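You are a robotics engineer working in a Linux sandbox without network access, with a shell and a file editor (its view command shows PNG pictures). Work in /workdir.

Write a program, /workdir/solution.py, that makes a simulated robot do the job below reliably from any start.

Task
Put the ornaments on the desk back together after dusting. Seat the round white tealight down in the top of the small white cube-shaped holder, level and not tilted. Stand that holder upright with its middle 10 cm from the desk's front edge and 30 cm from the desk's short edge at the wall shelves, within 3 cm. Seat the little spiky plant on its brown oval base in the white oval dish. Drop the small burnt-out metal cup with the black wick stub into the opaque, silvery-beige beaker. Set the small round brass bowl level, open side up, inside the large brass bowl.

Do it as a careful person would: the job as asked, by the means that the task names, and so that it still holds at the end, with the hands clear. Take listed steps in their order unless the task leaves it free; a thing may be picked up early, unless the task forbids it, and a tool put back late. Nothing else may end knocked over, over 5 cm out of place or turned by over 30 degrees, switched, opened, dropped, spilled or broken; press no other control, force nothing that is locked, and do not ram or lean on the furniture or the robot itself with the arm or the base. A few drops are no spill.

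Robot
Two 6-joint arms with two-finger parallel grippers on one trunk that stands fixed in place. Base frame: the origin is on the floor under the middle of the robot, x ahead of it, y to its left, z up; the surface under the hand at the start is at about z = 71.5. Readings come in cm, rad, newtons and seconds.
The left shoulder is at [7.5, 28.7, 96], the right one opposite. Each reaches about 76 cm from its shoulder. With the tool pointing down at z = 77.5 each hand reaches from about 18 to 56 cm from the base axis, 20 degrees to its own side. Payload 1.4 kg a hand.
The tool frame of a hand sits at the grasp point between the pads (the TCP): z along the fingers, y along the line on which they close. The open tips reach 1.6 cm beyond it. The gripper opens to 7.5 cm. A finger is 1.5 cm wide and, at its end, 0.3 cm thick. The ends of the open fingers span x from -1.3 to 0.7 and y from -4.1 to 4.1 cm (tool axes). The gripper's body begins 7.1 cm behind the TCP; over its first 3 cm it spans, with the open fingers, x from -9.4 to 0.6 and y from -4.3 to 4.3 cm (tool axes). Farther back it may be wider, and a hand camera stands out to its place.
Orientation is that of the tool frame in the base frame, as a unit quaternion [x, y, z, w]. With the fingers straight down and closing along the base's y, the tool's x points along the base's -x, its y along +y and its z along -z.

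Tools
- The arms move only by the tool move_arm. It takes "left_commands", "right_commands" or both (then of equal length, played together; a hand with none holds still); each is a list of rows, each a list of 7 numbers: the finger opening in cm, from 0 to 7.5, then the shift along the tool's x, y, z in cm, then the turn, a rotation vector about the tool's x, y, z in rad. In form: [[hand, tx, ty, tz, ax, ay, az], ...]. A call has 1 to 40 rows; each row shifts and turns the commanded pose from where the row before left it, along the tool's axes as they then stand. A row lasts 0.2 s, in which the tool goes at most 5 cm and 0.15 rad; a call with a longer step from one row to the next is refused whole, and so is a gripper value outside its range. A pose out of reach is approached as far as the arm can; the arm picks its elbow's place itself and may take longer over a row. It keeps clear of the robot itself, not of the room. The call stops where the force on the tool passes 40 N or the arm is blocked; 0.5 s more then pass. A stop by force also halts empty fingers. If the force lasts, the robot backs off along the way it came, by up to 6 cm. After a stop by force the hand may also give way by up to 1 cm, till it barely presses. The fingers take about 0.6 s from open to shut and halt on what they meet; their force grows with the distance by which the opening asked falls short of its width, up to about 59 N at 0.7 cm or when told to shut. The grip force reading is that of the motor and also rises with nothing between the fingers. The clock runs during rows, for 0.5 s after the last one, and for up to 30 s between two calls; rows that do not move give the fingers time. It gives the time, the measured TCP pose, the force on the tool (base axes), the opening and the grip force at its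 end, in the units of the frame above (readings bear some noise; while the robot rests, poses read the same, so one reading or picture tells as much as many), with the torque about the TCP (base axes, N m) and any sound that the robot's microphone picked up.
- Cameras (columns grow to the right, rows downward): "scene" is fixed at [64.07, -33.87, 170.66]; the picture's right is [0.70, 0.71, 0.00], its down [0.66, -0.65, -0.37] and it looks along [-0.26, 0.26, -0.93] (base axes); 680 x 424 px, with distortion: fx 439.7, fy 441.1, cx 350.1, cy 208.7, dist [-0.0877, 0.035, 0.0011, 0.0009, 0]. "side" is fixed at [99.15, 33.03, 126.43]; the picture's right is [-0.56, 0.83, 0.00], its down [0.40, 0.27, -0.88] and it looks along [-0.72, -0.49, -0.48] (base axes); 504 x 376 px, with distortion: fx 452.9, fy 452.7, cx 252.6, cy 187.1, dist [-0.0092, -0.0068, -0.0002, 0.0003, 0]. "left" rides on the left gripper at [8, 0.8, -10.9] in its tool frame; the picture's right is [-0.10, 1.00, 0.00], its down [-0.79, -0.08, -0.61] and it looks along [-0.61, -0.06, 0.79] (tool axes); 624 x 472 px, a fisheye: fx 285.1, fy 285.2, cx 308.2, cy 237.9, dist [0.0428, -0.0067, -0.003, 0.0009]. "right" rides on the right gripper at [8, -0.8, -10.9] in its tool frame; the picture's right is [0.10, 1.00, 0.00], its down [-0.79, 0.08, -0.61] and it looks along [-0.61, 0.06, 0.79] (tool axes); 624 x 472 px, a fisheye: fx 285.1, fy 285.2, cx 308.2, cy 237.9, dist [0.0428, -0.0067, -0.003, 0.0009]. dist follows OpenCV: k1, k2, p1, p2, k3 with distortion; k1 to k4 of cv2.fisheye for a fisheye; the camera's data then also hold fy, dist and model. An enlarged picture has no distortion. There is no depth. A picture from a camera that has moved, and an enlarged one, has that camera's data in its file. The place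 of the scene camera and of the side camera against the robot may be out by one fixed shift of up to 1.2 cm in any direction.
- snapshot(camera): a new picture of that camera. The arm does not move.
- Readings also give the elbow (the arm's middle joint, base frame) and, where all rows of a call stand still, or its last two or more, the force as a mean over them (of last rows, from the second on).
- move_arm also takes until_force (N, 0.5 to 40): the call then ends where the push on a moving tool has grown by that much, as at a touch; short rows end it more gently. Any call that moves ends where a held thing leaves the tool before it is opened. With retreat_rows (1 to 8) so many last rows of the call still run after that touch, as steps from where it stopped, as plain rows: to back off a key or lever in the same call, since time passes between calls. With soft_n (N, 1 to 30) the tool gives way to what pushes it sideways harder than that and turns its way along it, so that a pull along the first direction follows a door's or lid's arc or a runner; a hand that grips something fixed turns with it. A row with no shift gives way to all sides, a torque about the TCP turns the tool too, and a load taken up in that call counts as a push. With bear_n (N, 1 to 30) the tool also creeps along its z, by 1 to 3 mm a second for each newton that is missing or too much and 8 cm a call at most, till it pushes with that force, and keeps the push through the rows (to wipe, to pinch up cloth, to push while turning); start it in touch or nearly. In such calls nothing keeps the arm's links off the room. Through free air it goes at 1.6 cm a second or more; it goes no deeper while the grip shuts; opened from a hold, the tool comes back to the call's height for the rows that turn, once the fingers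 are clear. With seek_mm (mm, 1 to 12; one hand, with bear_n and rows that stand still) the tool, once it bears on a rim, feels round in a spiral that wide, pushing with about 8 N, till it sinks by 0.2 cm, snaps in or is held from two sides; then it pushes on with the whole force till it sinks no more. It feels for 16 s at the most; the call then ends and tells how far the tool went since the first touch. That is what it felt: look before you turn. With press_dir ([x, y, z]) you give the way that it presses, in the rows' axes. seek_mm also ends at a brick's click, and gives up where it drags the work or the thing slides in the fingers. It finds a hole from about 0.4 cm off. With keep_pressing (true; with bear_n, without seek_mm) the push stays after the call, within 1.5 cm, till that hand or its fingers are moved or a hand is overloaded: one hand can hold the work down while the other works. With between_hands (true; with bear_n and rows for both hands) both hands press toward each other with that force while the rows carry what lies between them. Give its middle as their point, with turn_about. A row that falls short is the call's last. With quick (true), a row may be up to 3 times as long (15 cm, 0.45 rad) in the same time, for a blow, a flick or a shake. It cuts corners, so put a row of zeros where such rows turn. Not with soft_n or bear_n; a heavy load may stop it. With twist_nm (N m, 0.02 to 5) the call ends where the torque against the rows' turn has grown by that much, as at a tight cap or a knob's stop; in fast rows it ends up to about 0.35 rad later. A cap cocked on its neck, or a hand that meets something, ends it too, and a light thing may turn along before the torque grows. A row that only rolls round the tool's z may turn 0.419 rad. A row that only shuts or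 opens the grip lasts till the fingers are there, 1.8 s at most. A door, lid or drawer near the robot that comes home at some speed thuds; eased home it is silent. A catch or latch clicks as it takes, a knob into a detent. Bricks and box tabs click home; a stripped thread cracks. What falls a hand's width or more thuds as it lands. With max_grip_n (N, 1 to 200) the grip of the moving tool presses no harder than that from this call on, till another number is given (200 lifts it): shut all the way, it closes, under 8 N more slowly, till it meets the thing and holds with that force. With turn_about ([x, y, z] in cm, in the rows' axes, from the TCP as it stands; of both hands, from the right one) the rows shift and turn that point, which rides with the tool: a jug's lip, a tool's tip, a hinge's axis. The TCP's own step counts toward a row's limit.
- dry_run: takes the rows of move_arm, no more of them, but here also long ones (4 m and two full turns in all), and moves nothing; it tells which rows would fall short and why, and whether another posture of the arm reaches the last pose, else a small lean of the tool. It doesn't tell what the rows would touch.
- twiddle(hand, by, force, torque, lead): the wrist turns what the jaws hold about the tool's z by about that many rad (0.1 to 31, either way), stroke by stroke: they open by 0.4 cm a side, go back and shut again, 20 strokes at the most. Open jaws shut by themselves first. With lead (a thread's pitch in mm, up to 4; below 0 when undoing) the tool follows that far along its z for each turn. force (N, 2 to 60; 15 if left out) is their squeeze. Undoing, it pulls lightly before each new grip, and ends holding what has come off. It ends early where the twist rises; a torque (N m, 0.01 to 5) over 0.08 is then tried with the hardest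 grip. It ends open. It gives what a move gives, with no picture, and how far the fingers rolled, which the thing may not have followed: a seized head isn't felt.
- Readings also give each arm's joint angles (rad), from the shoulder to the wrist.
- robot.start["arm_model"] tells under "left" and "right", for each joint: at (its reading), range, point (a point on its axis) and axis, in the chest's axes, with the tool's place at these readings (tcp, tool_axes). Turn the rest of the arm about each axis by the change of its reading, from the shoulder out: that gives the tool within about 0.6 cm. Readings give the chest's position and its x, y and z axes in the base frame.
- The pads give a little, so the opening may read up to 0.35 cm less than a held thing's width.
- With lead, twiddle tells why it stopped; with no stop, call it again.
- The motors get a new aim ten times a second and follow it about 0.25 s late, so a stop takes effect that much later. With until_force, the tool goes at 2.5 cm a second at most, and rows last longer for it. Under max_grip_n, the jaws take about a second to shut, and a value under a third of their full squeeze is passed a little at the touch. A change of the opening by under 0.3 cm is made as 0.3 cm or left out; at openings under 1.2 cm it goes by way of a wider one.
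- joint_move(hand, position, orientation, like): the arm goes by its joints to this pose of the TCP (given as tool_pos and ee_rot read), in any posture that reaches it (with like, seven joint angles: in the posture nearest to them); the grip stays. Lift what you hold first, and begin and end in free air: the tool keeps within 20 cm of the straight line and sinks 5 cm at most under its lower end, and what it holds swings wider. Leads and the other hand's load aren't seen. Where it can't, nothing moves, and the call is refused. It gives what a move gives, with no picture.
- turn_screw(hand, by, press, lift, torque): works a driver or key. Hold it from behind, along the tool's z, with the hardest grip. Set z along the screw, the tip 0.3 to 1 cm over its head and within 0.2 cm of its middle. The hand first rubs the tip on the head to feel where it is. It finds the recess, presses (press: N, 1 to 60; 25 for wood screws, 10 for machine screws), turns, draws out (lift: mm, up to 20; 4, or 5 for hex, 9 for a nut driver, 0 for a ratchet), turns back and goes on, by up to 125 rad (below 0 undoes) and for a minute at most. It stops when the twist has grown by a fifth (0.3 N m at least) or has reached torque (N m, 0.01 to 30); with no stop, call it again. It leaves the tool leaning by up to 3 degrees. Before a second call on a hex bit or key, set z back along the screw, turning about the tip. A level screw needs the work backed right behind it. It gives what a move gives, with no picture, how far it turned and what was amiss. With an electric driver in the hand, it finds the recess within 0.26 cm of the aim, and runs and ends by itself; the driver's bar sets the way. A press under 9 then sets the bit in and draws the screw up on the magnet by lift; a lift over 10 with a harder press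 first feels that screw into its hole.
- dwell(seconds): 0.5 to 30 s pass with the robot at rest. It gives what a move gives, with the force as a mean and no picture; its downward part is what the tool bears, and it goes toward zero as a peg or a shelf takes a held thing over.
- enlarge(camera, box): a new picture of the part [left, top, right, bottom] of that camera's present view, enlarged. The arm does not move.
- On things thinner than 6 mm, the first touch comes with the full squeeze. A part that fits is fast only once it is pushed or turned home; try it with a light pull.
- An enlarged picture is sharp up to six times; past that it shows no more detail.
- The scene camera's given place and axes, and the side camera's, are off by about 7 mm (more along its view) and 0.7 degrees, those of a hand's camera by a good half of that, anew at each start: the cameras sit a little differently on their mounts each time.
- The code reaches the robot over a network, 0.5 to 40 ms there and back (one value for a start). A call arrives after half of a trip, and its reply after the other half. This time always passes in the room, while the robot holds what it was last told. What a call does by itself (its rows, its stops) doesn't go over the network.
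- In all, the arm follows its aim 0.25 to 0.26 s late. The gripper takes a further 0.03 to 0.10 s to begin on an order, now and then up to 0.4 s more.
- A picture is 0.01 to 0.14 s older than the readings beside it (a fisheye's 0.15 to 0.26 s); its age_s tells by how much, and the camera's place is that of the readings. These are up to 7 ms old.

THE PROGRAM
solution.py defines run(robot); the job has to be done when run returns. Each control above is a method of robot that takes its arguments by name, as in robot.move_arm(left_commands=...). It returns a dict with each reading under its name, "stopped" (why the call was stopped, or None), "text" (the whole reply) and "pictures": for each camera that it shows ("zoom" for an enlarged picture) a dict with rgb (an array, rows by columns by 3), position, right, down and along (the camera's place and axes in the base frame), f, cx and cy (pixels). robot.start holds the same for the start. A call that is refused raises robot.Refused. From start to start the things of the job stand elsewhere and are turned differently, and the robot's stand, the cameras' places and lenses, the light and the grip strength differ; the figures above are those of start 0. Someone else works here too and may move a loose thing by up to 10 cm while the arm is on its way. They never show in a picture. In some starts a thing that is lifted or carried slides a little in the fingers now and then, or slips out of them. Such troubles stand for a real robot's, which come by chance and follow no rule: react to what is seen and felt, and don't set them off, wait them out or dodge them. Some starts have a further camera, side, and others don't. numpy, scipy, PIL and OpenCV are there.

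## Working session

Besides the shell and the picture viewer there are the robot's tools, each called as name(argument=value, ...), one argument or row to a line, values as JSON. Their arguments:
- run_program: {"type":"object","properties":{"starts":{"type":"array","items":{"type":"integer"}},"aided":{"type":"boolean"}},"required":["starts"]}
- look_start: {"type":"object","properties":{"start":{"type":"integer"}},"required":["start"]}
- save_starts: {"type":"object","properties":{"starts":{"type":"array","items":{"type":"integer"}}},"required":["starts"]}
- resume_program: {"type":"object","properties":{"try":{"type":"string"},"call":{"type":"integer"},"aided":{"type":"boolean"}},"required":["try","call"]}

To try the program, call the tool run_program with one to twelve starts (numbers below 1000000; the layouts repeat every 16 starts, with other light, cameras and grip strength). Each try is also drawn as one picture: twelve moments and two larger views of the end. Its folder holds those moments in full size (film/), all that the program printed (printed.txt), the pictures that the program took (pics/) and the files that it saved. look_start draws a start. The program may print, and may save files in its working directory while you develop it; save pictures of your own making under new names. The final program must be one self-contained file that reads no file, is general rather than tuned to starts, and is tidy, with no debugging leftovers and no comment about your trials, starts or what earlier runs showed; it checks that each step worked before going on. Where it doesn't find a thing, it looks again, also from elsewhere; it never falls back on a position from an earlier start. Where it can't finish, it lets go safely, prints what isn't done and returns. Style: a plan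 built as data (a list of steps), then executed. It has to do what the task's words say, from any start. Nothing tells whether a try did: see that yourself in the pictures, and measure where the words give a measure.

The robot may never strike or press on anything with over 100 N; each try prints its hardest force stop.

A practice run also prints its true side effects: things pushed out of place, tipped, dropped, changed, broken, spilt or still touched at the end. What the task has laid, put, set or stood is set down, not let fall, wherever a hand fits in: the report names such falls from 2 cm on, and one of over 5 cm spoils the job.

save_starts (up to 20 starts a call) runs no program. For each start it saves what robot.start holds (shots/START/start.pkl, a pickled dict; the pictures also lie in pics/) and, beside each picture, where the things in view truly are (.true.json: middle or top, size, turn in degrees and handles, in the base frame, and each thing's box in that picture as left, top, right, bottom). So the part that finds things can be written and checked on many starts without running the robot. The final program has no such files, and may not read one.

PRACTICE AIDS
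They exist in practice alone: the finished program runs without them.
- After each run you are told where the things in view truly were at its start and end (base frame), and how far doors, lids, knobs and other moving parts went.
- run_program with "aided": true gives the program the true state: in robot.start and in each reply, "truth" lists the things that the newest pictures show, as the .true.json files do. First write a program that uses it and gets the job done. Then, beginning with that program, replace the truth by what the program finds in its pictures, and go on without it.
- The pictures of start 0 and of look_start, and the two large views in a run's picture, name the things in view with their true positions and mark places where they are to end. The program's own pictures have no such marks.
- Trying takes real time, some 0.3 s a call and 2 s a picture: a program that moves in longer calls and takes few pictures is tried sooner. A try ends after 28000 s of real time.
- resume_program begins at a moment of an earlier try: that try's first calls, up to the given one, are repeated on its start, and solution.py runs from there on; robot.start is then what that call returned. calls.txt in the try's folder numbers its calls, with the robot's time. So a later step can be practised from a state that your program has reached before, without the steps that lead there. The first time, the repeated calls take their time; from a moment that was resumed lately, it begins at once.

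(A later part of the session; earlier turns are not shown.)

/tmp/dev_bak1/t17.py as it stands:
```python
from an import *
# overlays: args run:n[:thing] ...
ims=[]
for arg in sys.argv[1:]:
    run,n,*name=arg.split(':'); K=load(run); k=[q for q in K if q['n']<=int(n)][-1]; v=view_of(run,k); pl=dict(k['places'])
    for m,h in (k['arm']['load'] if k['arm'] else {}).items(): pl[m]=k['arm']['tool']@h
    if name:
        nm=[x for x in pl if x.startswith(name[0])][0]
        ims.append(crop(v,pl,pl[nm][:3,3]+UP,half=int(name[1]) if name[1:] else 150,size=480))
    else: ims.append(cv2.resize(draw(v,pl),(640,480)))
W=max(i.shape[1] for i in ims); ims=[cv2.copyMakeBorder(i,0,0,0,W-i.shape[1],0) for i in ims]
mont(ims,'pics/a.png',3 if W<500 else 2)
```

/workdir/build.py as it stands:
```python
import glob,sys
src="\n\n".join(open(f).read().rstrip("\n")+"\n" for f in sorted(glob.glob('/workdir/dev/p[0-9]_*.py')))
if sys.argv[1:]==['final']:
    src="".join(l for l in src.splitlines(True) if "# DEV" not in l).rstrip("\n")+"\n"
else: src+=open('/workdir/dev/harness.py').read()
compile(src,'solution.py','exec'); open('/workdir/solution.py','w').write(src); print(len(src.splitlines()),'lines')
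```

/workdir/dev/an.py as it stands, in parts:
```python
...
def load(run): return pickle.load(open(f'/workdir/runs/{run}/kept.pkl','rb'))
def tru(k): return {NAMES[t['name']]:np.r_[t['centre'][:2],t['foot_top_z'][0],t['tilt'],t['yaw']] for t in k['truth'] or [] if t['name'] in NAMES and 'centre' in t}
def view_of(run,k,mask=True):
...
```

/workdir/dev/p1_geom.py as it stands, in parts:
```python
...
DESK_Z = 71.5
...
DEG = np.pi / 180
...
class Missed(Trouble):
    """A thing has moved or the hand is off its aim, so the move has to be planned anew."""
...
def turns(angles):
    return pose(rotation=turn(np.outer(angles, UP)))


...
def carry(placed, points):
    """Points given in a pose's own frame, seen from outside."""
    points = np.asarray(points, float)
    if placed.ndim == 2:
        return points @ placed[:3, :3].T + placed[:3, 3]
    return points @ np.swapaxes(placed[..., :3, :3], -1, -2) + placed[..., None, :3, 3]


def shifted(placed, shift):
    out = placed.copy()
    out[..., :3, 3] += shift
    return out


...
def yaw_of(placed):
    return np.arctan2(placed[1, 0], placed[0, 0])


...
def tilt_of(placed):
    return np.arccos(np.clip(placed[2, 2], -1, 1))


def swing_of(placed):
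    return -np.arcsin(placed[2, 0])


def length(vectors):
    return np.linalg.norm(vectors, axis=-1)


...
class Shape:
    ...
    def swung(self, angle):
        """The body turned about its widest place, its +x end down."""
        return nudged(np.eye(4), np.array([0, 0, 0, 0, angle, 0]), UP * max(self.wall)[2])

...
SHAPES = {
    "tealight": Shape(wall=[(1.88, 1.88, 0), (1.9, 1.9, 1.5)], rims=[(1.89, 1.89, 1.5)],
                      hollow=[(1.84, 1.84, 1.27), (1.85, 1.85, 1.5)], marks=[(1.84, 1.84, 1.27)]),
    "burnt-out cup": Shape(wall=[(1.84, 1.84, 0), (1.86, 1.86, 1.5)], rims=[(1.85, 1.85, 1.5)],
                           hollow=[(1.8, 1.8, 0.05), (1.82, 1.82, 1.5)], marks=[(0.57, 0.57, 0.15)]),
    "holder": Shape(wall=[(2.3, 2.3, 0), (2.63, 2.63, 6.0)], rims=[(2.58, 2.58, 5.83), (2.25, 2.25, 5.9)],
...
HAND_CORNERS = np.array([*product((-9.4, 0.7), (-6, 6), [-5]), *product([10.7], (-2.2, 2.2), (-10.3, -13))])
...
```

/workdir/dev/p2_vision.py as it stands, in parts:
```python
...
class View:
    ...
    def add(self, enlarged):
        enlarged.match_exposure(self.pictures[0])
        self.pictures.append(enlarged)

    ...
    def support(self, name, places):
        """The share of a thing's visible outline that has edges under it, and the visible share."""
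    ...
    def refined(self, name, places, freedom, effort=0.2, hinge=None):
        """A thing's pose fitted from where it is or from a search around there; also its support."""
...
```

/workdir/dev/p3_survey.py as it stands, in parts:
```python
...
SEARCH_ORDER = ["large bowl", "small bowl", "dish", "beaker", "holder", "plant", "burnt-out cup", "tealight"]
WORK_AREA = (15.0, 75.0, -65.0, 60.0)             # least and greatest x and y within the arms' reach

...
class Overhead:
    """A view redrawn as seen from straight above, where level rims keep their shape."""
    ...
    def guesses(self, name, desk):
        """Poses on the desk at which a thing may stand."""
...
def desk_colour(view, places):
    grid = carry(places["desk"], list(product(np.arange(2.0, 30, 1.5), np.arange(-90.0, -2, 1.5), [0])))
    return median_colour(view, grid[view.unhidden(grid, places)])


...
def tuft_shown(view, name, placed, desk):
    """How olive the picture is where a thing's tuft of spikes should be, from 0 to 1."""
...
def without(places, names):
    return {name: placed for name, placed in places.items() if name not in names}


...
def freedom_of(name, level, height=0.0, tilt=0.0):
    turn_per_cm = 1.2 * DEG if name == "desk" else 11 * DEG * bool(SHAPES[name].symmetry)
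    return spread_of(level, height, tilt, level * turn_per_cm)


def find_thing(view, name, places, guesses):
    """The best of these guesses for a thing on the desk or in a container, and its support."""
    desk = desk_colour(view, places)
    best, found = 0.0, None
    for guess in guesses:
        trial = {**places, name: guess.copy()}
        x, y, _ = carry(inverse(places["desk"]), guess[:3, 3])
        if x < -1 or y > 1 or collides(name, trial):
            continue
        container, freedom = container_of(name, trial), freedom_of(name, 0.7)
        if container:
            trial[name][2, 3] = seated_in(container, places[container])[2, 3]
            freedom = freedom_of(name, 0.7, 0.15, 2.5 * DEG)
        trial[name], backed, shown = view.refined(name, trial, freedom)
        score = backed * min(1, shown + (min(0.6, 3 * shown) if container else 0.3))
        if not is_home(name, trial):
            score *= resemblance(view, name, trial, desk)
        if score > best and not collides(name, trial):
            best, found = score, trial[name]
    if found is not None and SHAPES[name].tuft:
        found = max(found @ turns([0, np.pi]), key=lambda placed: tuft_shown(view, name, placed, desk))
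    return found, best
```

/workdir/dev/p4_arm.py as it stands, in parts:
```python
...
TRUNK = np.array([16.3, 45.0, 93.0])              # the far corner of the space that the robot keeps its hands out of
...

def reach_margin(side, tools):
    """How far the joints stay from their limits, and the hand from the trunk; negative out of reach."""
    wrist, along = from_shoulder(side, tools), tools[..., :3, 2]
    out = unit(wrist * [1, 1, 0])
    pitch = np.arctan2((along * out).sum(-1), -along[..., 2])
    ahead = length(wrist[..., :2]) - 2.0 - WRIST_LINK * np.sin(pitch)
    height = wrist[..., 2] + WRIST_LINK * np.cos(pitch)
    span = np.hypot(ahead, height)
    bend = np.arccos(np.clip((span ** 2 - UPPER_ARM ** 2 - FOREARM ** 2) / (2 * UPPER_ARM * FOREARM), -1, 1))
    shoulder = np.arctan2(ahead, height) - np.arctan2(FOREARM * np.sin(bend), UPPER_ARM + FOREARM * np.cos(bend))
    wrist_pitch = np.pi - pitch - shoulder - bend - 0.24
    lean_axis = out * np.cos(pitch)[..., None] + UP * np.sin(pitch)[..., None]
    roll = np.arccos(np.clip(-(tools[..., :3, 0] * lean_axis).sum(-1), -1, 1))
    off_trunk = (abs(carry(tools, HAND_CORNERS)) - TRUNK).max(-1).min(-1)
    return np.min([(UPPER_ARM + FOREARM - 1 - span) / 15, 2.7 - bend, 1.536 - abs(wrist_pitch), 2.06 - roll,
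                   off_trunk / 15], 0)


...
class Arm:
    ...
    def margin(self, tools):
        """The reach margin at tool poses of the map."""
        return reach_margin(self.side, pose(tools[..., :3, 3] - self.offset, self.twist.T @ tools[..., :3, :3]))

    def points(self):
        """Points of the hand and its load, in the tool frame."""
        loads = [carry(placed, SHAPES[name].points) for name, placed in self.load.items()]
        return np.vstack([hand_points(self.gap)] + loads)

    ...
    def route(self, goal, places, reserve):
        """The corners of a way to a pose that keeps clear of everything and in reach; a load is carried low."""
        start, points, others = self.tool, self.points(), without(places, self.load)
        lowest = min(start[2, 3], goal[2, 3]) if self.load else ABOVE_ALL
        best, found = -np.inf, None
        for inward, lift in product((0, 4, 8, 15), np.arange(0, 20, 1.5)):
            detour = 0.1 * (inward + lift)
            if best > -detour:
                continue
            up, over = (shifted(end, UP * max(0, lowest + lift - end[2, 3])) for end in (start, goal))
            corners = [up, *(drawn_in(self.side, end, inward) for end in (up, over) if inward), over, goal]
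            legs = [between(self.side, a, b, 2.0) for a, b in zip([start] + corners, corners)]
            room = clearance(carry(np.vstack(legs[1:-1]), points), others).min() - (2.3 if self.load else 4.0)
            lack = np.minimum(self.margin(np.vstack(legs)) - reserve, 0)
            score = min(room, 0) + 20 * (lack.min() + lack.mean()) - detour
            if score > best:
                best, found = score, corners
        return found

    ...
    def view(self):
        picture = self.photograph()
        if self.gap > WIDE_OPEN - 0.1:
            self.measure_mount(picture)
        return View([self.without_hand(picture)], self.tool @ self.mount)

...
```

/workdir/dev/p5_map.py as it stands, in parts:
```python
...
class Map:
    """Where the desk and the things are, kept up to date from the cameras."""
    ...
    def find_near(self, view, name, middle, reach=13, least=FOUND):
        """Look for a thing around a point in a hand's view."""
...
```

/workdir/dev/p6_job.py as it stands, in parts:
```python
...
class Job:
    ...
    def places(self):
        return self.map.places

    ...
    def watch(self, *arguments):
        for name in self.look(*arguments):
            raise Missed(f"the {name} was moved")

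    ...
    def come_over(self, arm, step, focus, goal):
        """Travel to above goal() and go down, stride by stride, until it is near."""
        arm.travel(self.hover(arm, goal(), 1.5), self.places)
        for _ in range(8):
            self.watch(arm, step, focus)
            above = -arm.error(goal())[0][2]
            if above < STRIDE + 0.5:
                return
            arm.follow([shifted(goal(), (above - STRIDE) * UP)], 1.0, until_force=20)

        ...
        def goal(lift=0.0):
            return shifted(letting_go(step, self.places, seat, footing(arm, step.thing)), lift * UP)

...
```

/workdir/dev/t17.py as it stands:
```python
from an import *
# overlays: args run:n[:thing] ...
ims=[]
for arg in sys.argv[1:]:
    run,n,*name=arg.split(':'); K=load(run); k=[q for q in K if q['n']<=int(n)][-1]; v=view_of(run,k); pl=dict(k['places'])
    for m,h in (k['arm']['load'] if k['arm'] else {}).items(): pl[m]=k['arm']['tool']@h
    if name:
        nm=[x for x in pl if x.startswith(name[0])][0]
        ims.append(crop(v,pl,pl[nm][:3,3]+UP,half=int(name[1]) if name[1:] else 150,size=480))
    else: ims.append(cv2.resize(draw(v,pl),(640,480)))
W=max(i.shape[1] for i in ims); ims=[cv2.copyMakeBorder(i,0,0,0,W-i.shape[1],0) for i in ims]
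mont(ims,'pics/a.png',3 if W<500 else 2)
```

```bash
cd /workdir && python - <<'E'
import sys; sys.path.insert(0,'/workdir/dev'); from ed import sub
sub('p4_arm.py','''    off_trunk = (abs(carry(tools, HAND_CORNERS)) - TRUNK).max(-1).min(-1)
''','')
sub('p4_arm.py','''                   off_trunk / 15], 0)''','''                   off_trunk(tools) / 15], 0)''')
sub('p4_arm.py','''def reach_margin(side, tools):''','''def off_trunk(tools):
    return (abs(carry(tools, HAND_CORNERS)) - TRUNK).max(-1).min(-1)


def reach_margin(side, tools):''')
sub('p4_arm.py','''        start, points, others = self.tool, self.points(), without(places, self.load)
''','''        start, points, others = self.tool, self.points(), without(places, self.load)
        away = np.array([max(0, 0.5 - off_trunk(self.reading)), 0, 0])
''')
sub('p4_arm.py','''            corners = [up, *(drawn_in''','''            corners = [shifted(up, away), *(drawn_in''')
sub('p6_job.py','''            self.watch(arm, step, focus)
            above =''','''            self.watch(arm, step, focus)
            if arm.margin(goal()) < -0.02:
                raise Missed(f"the {arm.side} hand's aim is out of reach")
            above =''')
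E
python build.py; grep -v "locate\|survey" runs/036_start112/log.txt | sed -E 's/ gf=.*  *$//; s/load plant \[[^]]*\]/load/' | awk '/load \[/{f=1} f' | grep -v drift | cut -c1-130 | head -48; python - <<'E'
import sys; sys.path.insert(0,'dev')
from an import *
f=0
for k in load('036_start112'):
    T=tru(k); e=k['places'].get('plant')
    if k['arm'] and 'plant' in k['arm']['load']: f=6
    f-=1
    if f>0: print(k['n'],k['tag'],'true',T.get('plant'),'est',None if e is None else (e[:3,3].round(1),round(swing_of(e)/DEG),round(yaw_of(e)/DEG)), k['arm'] and round(180-tilt_of(k['arm']['tool'])/DEG))
E
```

```text
1859 lines
#146 232s load [-0.79 -0.18  4.41] yaw -3 tilt 169.9
   m147 l n=9 g=0.0 d=[ 0.71  0.09 -4.44] pos=[32.86, 17.32, 82.59] F=[1.0, 0.0, -2.3] gap=5.58
   m148 l n=19 g=0.0 d=[ -8.16 -13.04  -3.61] pos=[49.44, 14.17, 85.62] F=[-4.6, 1.1, 0.5] gap=5.58
#149 240s load [-3.37  0.02  3.13] yaw -4 tilt 133.0
   m150 l n=7 g=0.0 d=[-0.8  -0.66  2.91] pos=[50.24, 14.61, 82.67] F=[-5.3, 0.9, 0.1] gap=5.58
#151 244s load [-3.37  0.02  3.13] yaw -4 tilt 133.0
   m152 l n=7 g=0.0 d=[-0.36  0.13  2.98] pos=[50.43, 14.52, 79.88] F=[0.9, -1.0, 1.0] gap=5.58
#153 247s load [-3.37  0.02  3.13] yaw -4 tilt 133.0
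   m154 l n=5 g=0.0 d=[-0.09  0.51  1.13] pos=[49.8, 14.57, 78.55] F=[0.9, 0.1, 0.9] gap=5.58
#155 250s load [-3.37  0.02  3.13] yaw -4 tilt 133.0
#155 250s close_in 13 [ 0.11 -0.19  0.23] 0.26
   m156 l n=8 g=0.0 d=[-0.13 -0.15  1.87] pos=[50.0, 14.42, 77.57] F=[-2.6, 1.3, 3.7] gap=5.58
#157 253s load [-3.37  0.02  3.13] yaw -4 tilt 133.0
#157 253s set_down [-0.1  -0.12 -0.4 ]
   m158 l n=6 g=0.0 d=[-0.03  0.09  0.91] pos=[50.0, 14.33, 77.53] F=[-5.2, 1.7, 6.5] gap=5.58
#159 256s load [-3.37  0.02  3.13] yaw -4 tilt 133.0
#159 256s set_down [-0.14 -0.05 -0.38]
   m160 l n=6 g=0.0 d=[-0.1   0.13  0.88] pos=[50.08, 13.86, 77.41] F=[-2.1, 1.0, 8.4] gap=5.54
   m161 l n=4 g=0.0 d=[ 0.16  0.01 -0.78] pos=[50.1, 13.85, 77.45] F=[1.5, 0.9, 7.0] gap=5.54
#162 260s load [-3.42  0.03  3.04] yaw -4 tilt 131.6
#162 260s set_down [-0.25  0.43 -0.42]
   m163 l n=1 g=6.4 d=[0. 0. 0.] pos=[49.59, 14.24, 76.14] F=[-0.3, 0.3, 1.6] gap=6.37
   m164 l n=13 g=6.4 d=[ 0.25 -0.55 -1.41] pos=[50.27, 13.82, 77.3] F=[-5.2, 3.9, 0.5] gap=6.37
   m165 l n=1 g=0.0 d=[0. 0. 0.] pos=[50.28, 13.81, 77.31] F=[-4.3, 2.4, 0.9] gap=5.44
   m166 l n=23 g=0.0 d=[-0.53  0.17 -1.56] pos=[49.73, 13.73, 78.06] F=[3.1, -1.6, -1.3] gap=5.47
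#167 272s load [-1.49  0.17  4.23] yaw -0 tilt 162.0
   m168 l n=6 g=0.0 d=[-0.93 -0.45  0.55] pos=[50.19, 14.48, 77.39] F=[-0.7, -0.1, -0.6] gap=5.11
#169 275s load [-1.13 -0.07  4.85] yaw 4 tilt 170.1
#169 275s close_in 13 [-0.3   0.49  0.38] 11.07
   m170 l n=8 g=0.0 d=[ 0.38 -0.04 -0.3 ] pos=[50.36, 14.36, 78.5] F=[-4.6, 1.9, 0.9] gap=5.11
   m171 l n=4 g=0.0 d=[-0.08  0.11  0.72] pos=[50.46, 14.31, 78.41] F=[-0.5, 1.4, 2.3] gap=5.11
#172 280s load [-1.13 -0.09  4.94] yaw 5 tilt 170.4
#172 280s close_in 13 [-0.55 -0.25 -0.58] 3.57
   m173 l n=5 g=0.0 d=[0.19 0.46 0.65] pos=[50.02, 14.34, 77.54] F=[2.9, 3.2, 3.6] gap=5.11
#174 283s load [-1.12 -0.1   4.91] yaw 7 tilt 170.4
#174 283s close_in 13 [-0.07 -0.46  0.29] 3.28
   m175 l n=7 g=0.0 d=[0.2  0.06 1.46] pos=[49.96, 14.14, 77.44] F=[2.8, 3.3, 8.2] gap=5.11
   m176 l n=4 g=0.0 d=[ 0.13  0.05 -0.79] pos=[49.97, 14.12, 77.49] F=[1.9, 3.6, 5.5] gap=5.11
#177 287s load [-1.13 -0.1   4.9 ] yaw 7 tilt 170.3
#177 287s set_down [-0.06 -0.41 -0.92]
   m178 l n=1 g=6.9 d=[0. 0. 0.] pos=[49.99, 14.22, 77.54] F=[2.7, 0.1, 1.2] gap=6.91
   m179 l n=13 g=6.9 d=[  1.89   0.46 -11.33] pos=[49.69, 12.96, 86.84] F=[0.0, 0.1, -2.2] gap=6.91
   m180 l n=1 g=7.5 d=[0. 0. 0.] pos=[49.68, 12.96, 86.89] F=[-0.2, -0.1, -2.6] gap=7.49
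   m181 l n=5 g=7.5 d=[ 0.3   0.16 -2.04] pos=[49.62, 12.91, 89.1] F=[-0.7, 0.1, -1.4] gap=7.49
   m182 l n=12 g=7.5 d=[-5.09 -1.2   1.69] pos=[50.57, 18.47, 88.09] F=[2.5, 0.2, 1.3] gap=7.49
#184 298s find_near plant 0.52 [48.63 14.62 72.18] yaw 96 tilt 3.2
#184 298s inspect [0.34 0.08 0.06]
   m185 l n=21 g=7.5 d=[-24.74  39.73  -7.8 ] pos=[18.65, 52.5, 99.12] F=[-1.6, -1.9, -1.4] gap=7.49
146 look true [  33.4   17.5   73.9    1.  -162. ] est (array([32.7, 17.2, 73.9]), 1, -161) 9
149 look true [ 49.4  14.   78.7  35.  -89. ] est (array([48.6, 17.2, 82.5]), 38, -89) 9
151 look true [ 50.3  14.4  75.8  35.  -90. ] est (array([49.3, 17.6, 79.5]), 38, -90) 9
153 look true [ 50.5  14.4  73.1  34.  -90. ] est (array([49.6, 17.5, 76.7]), 38, -90) 9
155 look true [ 49.9  14.5  71.7  34.  -90. ] est (array([49. , 17.6, 75.4]), 38, -90) 10
157 look true [ 50.1  14.4  70.8  34.  -89. ] est (array([49.2, 17.5, 74.4]), 37, -89) 10
159 look true [ 50.2  14.4  70.8  34.  -89. ] est (array([49.3, 17.5, 74.4]), 37, -89) 10
162 look true [ 50.3  13.8  70.7  38.  -90. ] est (array([49.4, 17. , 74.4]), 37, -90) 12
167 look true [ 49.7  12.4  71.   38.  -92. ] est (array([48.6, 14.6, 74.1]), 7, -92) 11
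169 look true [ 50.2  12.3  70.4  47.  -92. ] est (array([49.5, 14.2, 72.9]), -9, -96) 18
172 look true [ 50.8  12.3  71.1  54.  -91. ] est (array([49.7, 14.9, 73.9]), -1, -92) 11
174 look true [ 50.5  12.5  70.2  47.  -88. ] est (array([49.1, 15.1, 73. ]), 0, -90) 10
177 look true [ 50.5  12.3  70.3  47.  -84. ] est (array([49.1, 15. , 73. ]), 0, -88) 10
183 look true [ 50.1  12.2  70.4  47.  -80. ] est (array([49.1, 15. , 72.1]), 0, -88) 10
184 down true [ 50.1  12.2  70.4  47.  -80. ] est (array([49.1, 15. , 72.1]), 0, -88) 10
195 survey true [ 50.1  12.2  70.4  47.  -80. ] est (array([48.5, 14.4, 72.2]), 1, 96) None
198 look true [ 50.1  12.2  70.4  47.  -80. ] est (array([48.5, 14.4, 72.2]), 1, 96) 2
```

```bash
cd /workdir && python dev/t17.py 036_start112:149:plant 036_start112:162:plant 036_start112:167:plant 036_start112:169:plant 036_start112:177:plant 036_start112:184:plant:90; python -c "
import cv2; im=cv2.imread('pics/a.png'); cv2.imwrite('pics/a.png',cv2.resize(im,None,fx=.75,fy=.75,interpolation=cv2.INTER_AREA))"; grep "load plant" runs/036_start112/log.txt | sed -n '2p;8,12p' | cut -c1-140
```

```text
#149 240s load plant [0.19 0.13 0.19 0.31 0.34 0.63 0.62 0.62 0.58 0.03 0.81 0.69 0.62 -0.03 0.73 0.67 0.57] [-3.37  0.02  3.13] yaw -4 tilt
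#162 260s load plant [0.89 0.83 0.74 0.76 0.71 0.67 0.68 0.63 0.60 0.59 0.11 0.54 0.46 0.38 0.02 0.50 0.44 0.38] [-3.42  0.03  3.04] yaw -4 
#167 272s load plant [0.29 0.24 0.25 0.17 0.16 0.14 0.16 0.12 0.14 0.29 0.45 0.37 0.35 0.32 0.45 0.42 0.36] [-1.49  0.17  4.23] yaw -0 tilt 
#169 275s load plant [0.40 0.34 0.34 0.34 0.31 0.27 0.11 0.09 0.10 0.38 0.20 0.22 0.19 0.18 0.14 0.16 0.13] [-1.13 -0.07  4.85] yaw 4 tilt 1
#172 280s load plant [0.45 0.40 0.42 0.41 0.31 0.28 0.18 0.08 0.34 0.02 0.10 0.11 0.29 0.09 0.07 0.12] [-1.13 -0.09  4.94] yaw 5 tilt 170.4
#174 283s load plant [0.35 0.31 0.29 0.19 0.16 0.15 0.07 0.06 0.17 -0.02 0.04 0.06 0.12 0.04 0.10 0.10] [-1.12 -0.1   4.91] yaw 7 tilt 170.4
```

View /workdir/pics/a.png

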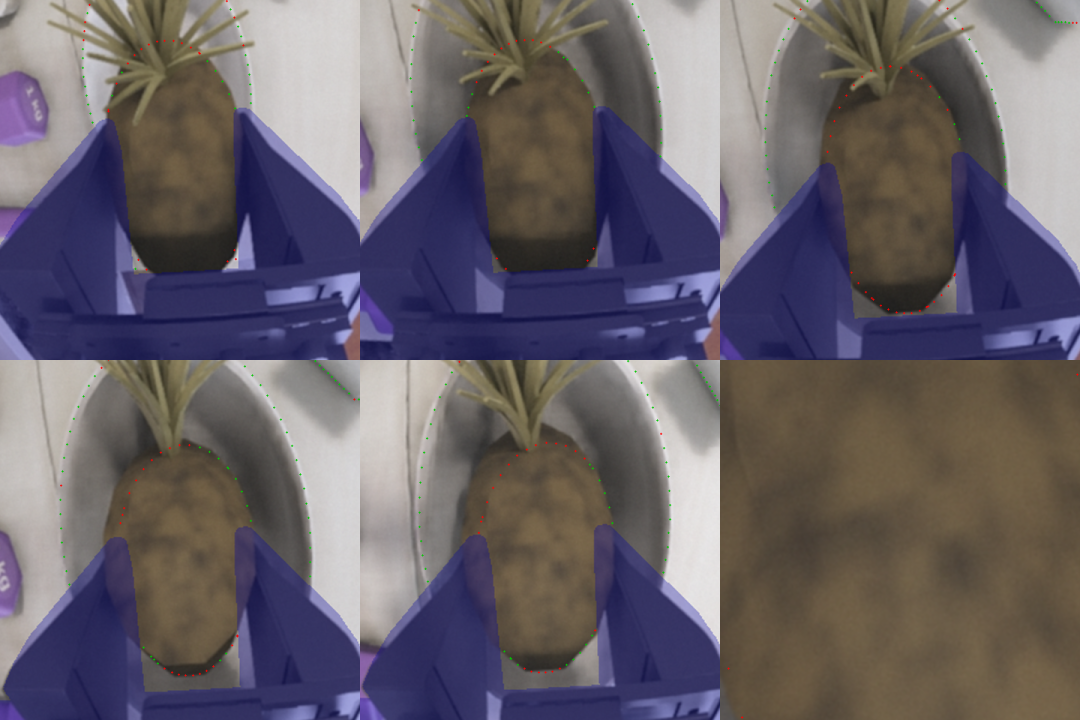

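```bash
cd /workdir && cp -r dev /tmp/dev_036 && python - <<'E'
import sys; sys.path.insert(0,'/workdir/dev'); from ed import sub
sub('p3_survey.py','''    if found is not None and SHAPES[name].tuft:
        found = max(found @ turns([0, np.pi]), key=lambda placed: tuft_shown(view, name, placed, desk))
    return found, best''','''    if found is not None and SHAPES[name].tuft:
        return way_of_resting(view, name, {**places, name: found}, desk, best)
    return found, best''')
sub('p3_survey.py','''def find_thing(view''','''def way_of_resting(view, name, places, desk, score):
    """Tell by its tuft which way a thing faces, and whether it has tipped onto its end; also the support."""
    shape, options = SHAPES[name], []
    tipped = shape.swung(ON_END)
    tipped[2, 3] -= carry(tipped, shape.points)[:, 2].min()
    for placed in places[name] @ turns([0, np.pi]):
        fallen, backed, _ = view.refined(name, {**places, name: placed @ tipped}, freedom_of(name, 1.0, 0.1, 2 * DEG))
        options += [(placed, score), (fallen, backed)]
    note("resting", [(option[1], tuft_shown(view, name, option[0], desk)) for option in options])  # DEV
    return max(options, key=lambda option: option[1] + tuft_shown(view, name, option[0], desk))


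def find_thing(view''')
sub('p3_survey.py','''WORK_AREA =''','''ON_END = 47 * DEG                                 # the tilt at which the plant lies on its tufted end
WORK_AREA =''')
E
python build.py; cat > dev/t48.py <<'E'
from an import *
LAST=[]
def note(*a):
    if a[0]=='resting': LAST[:]=a[1]
find_thing.__globals__['note']=note
class R: pass
r=R(); r.start=pickle.load(open('shots/0/start.pkl','rb')); M={'survey':[],'down':[]}
for d in [d for b in sys.argv[1:] for d in sorted(glob.glob(f'runs/{b}*'))]:
    run=os.path.basename(d)
    if not os.path.exists(d+'/kept.pkl'): continue
    seen=set()
    for k in load(run):
        t=tru(k).get('plant')
        if t is None or k['tag']=='look' or t[2]<60: continue
        key=(k['tag'],*t.round(0))
        if key in seen or (k['tag']=='down' and length(k['camera'][:2,3]-t[:2])>13): continue
        seen.add(key); v=view_of(run,k); P=without(k['places'],['plant']); LAST.clear()
        if k['tag']=='down':
            m=Map(r,None); m.places=P; ok=m.find_near(v,'plant',np.r_[t[:2],DESK_Z],5,0.3); g=m.places.get('plant')
        else: g,s=find_thing(v,'plant',P,Overhead(v,8).guesses('plant',desk_colour(v,P)))
        if not LAST: print(run,k['n'],k['tag'],'none',t[3]); continue
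        S=[a+b for a,b in LAST]; mg=max(S[0],S[2])-max(S[1],S[3])
        if t[3]>10 or mg<0.2: print(run,k['n'],k['tag'],t[3:],None if g is None else (round(swing_of(g)/DEG),round(yaw_of(g)/DEG)),np.array(LAST).ravel(),round(mg,2),flush=True)
        if t[3]<=10: M[k['tag']].append(mg)
print({k:(len(v),np.percentile(v,[0,10,50])) for k,v in M.items() if v})
E
timeout 580 python dev/t48.py 036 018_start8 031_start91 016_start57 016_start61
```

```text
1872 lines
036_start109 100 down none 0.0
036_start112 119 down [   0. -164.] None [0.17 0.06 0.24 0.14 0.17 0.   0.22 0.01] -0.15
036_start112 184 down [ 47. -80.] (46, -81) [0.51 0.05 0.39 0.02 0.51 0.03 0.61 0.01] -0.05
036_start112 195 survey [ 47. -80.] (46, -81) [0.65 0.03 0.37 0.01 0.65 0.   0.67 0.51] -0.51
036_start115 94 down none 0.0
018_start80 99 down none 0.0
018_start81 175 down [ 0. 67.] (0, 68) [0.59 0.6  0.56 0.47 0.59 0.02 0.38 0.  ] 0.15
018_start82 154 survey [  57. -113.] (47, -66) [0.52 0.   0.57 0.01 0.52 0.   0.59 0.  ] -0.06
018_start83 119 down none 0.0
018_start84 174 survey [50. 46.] (2, 65) [0.33 0.03 0.31 0.03 0.33 0.02 0.28 0.07] 0.02
018_start84 178 down [50. 46.] (49, -125) [0.4  0.   0.43 0.   0.4  0.03 0.43 0.01] -0.01
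018_start86 112 down [   0. -104.] None [0.05 0.01 0.12 0.   0.05 0.02 0.18 0.03] -0.15
031_start91 154 survey [  58. -134.] (0, -128) [0.32 0.04 0.24 0.02 0.32 0.04 0.25 0.02] 0.1
031_start91 158 down [  58. -134.] None [0.3  0.05 0.27 0.   0.3  0.07 0.32 0.04] 0.0
016_start57 125 down [ 0. 36.] (0, 37) [0.68 0.56 0.51 0.55 0.68 0.03 0.56 0.01] 0.17
016_start57 194 survey [ 77. -13.] (46, -172) [0.33 0.04 0.42 0.01 0.33 0.01 0.35 0.  ] -0.06
016_start57 218 down [ 77. -13.] (44, 0) [0.27 0.02 0.34 0.01 0.27 0.   0.41 0.  ] -0.11
016_start61 180 survey [  55. -104.] (49, -48) [0.3  0.   0.31 0.   0.3  0.   0.46 0.  ] -0.17
016_start61 184 down [  55. -104.] None [0.25 0.01 0.2  0.   0.25 0.03 0.29 0.01] -0.01
{'survey': (41, array([0.22, 0.24, 0.49])), 'down': (21, array([-0.15,  0.15,  0.35]))}
```

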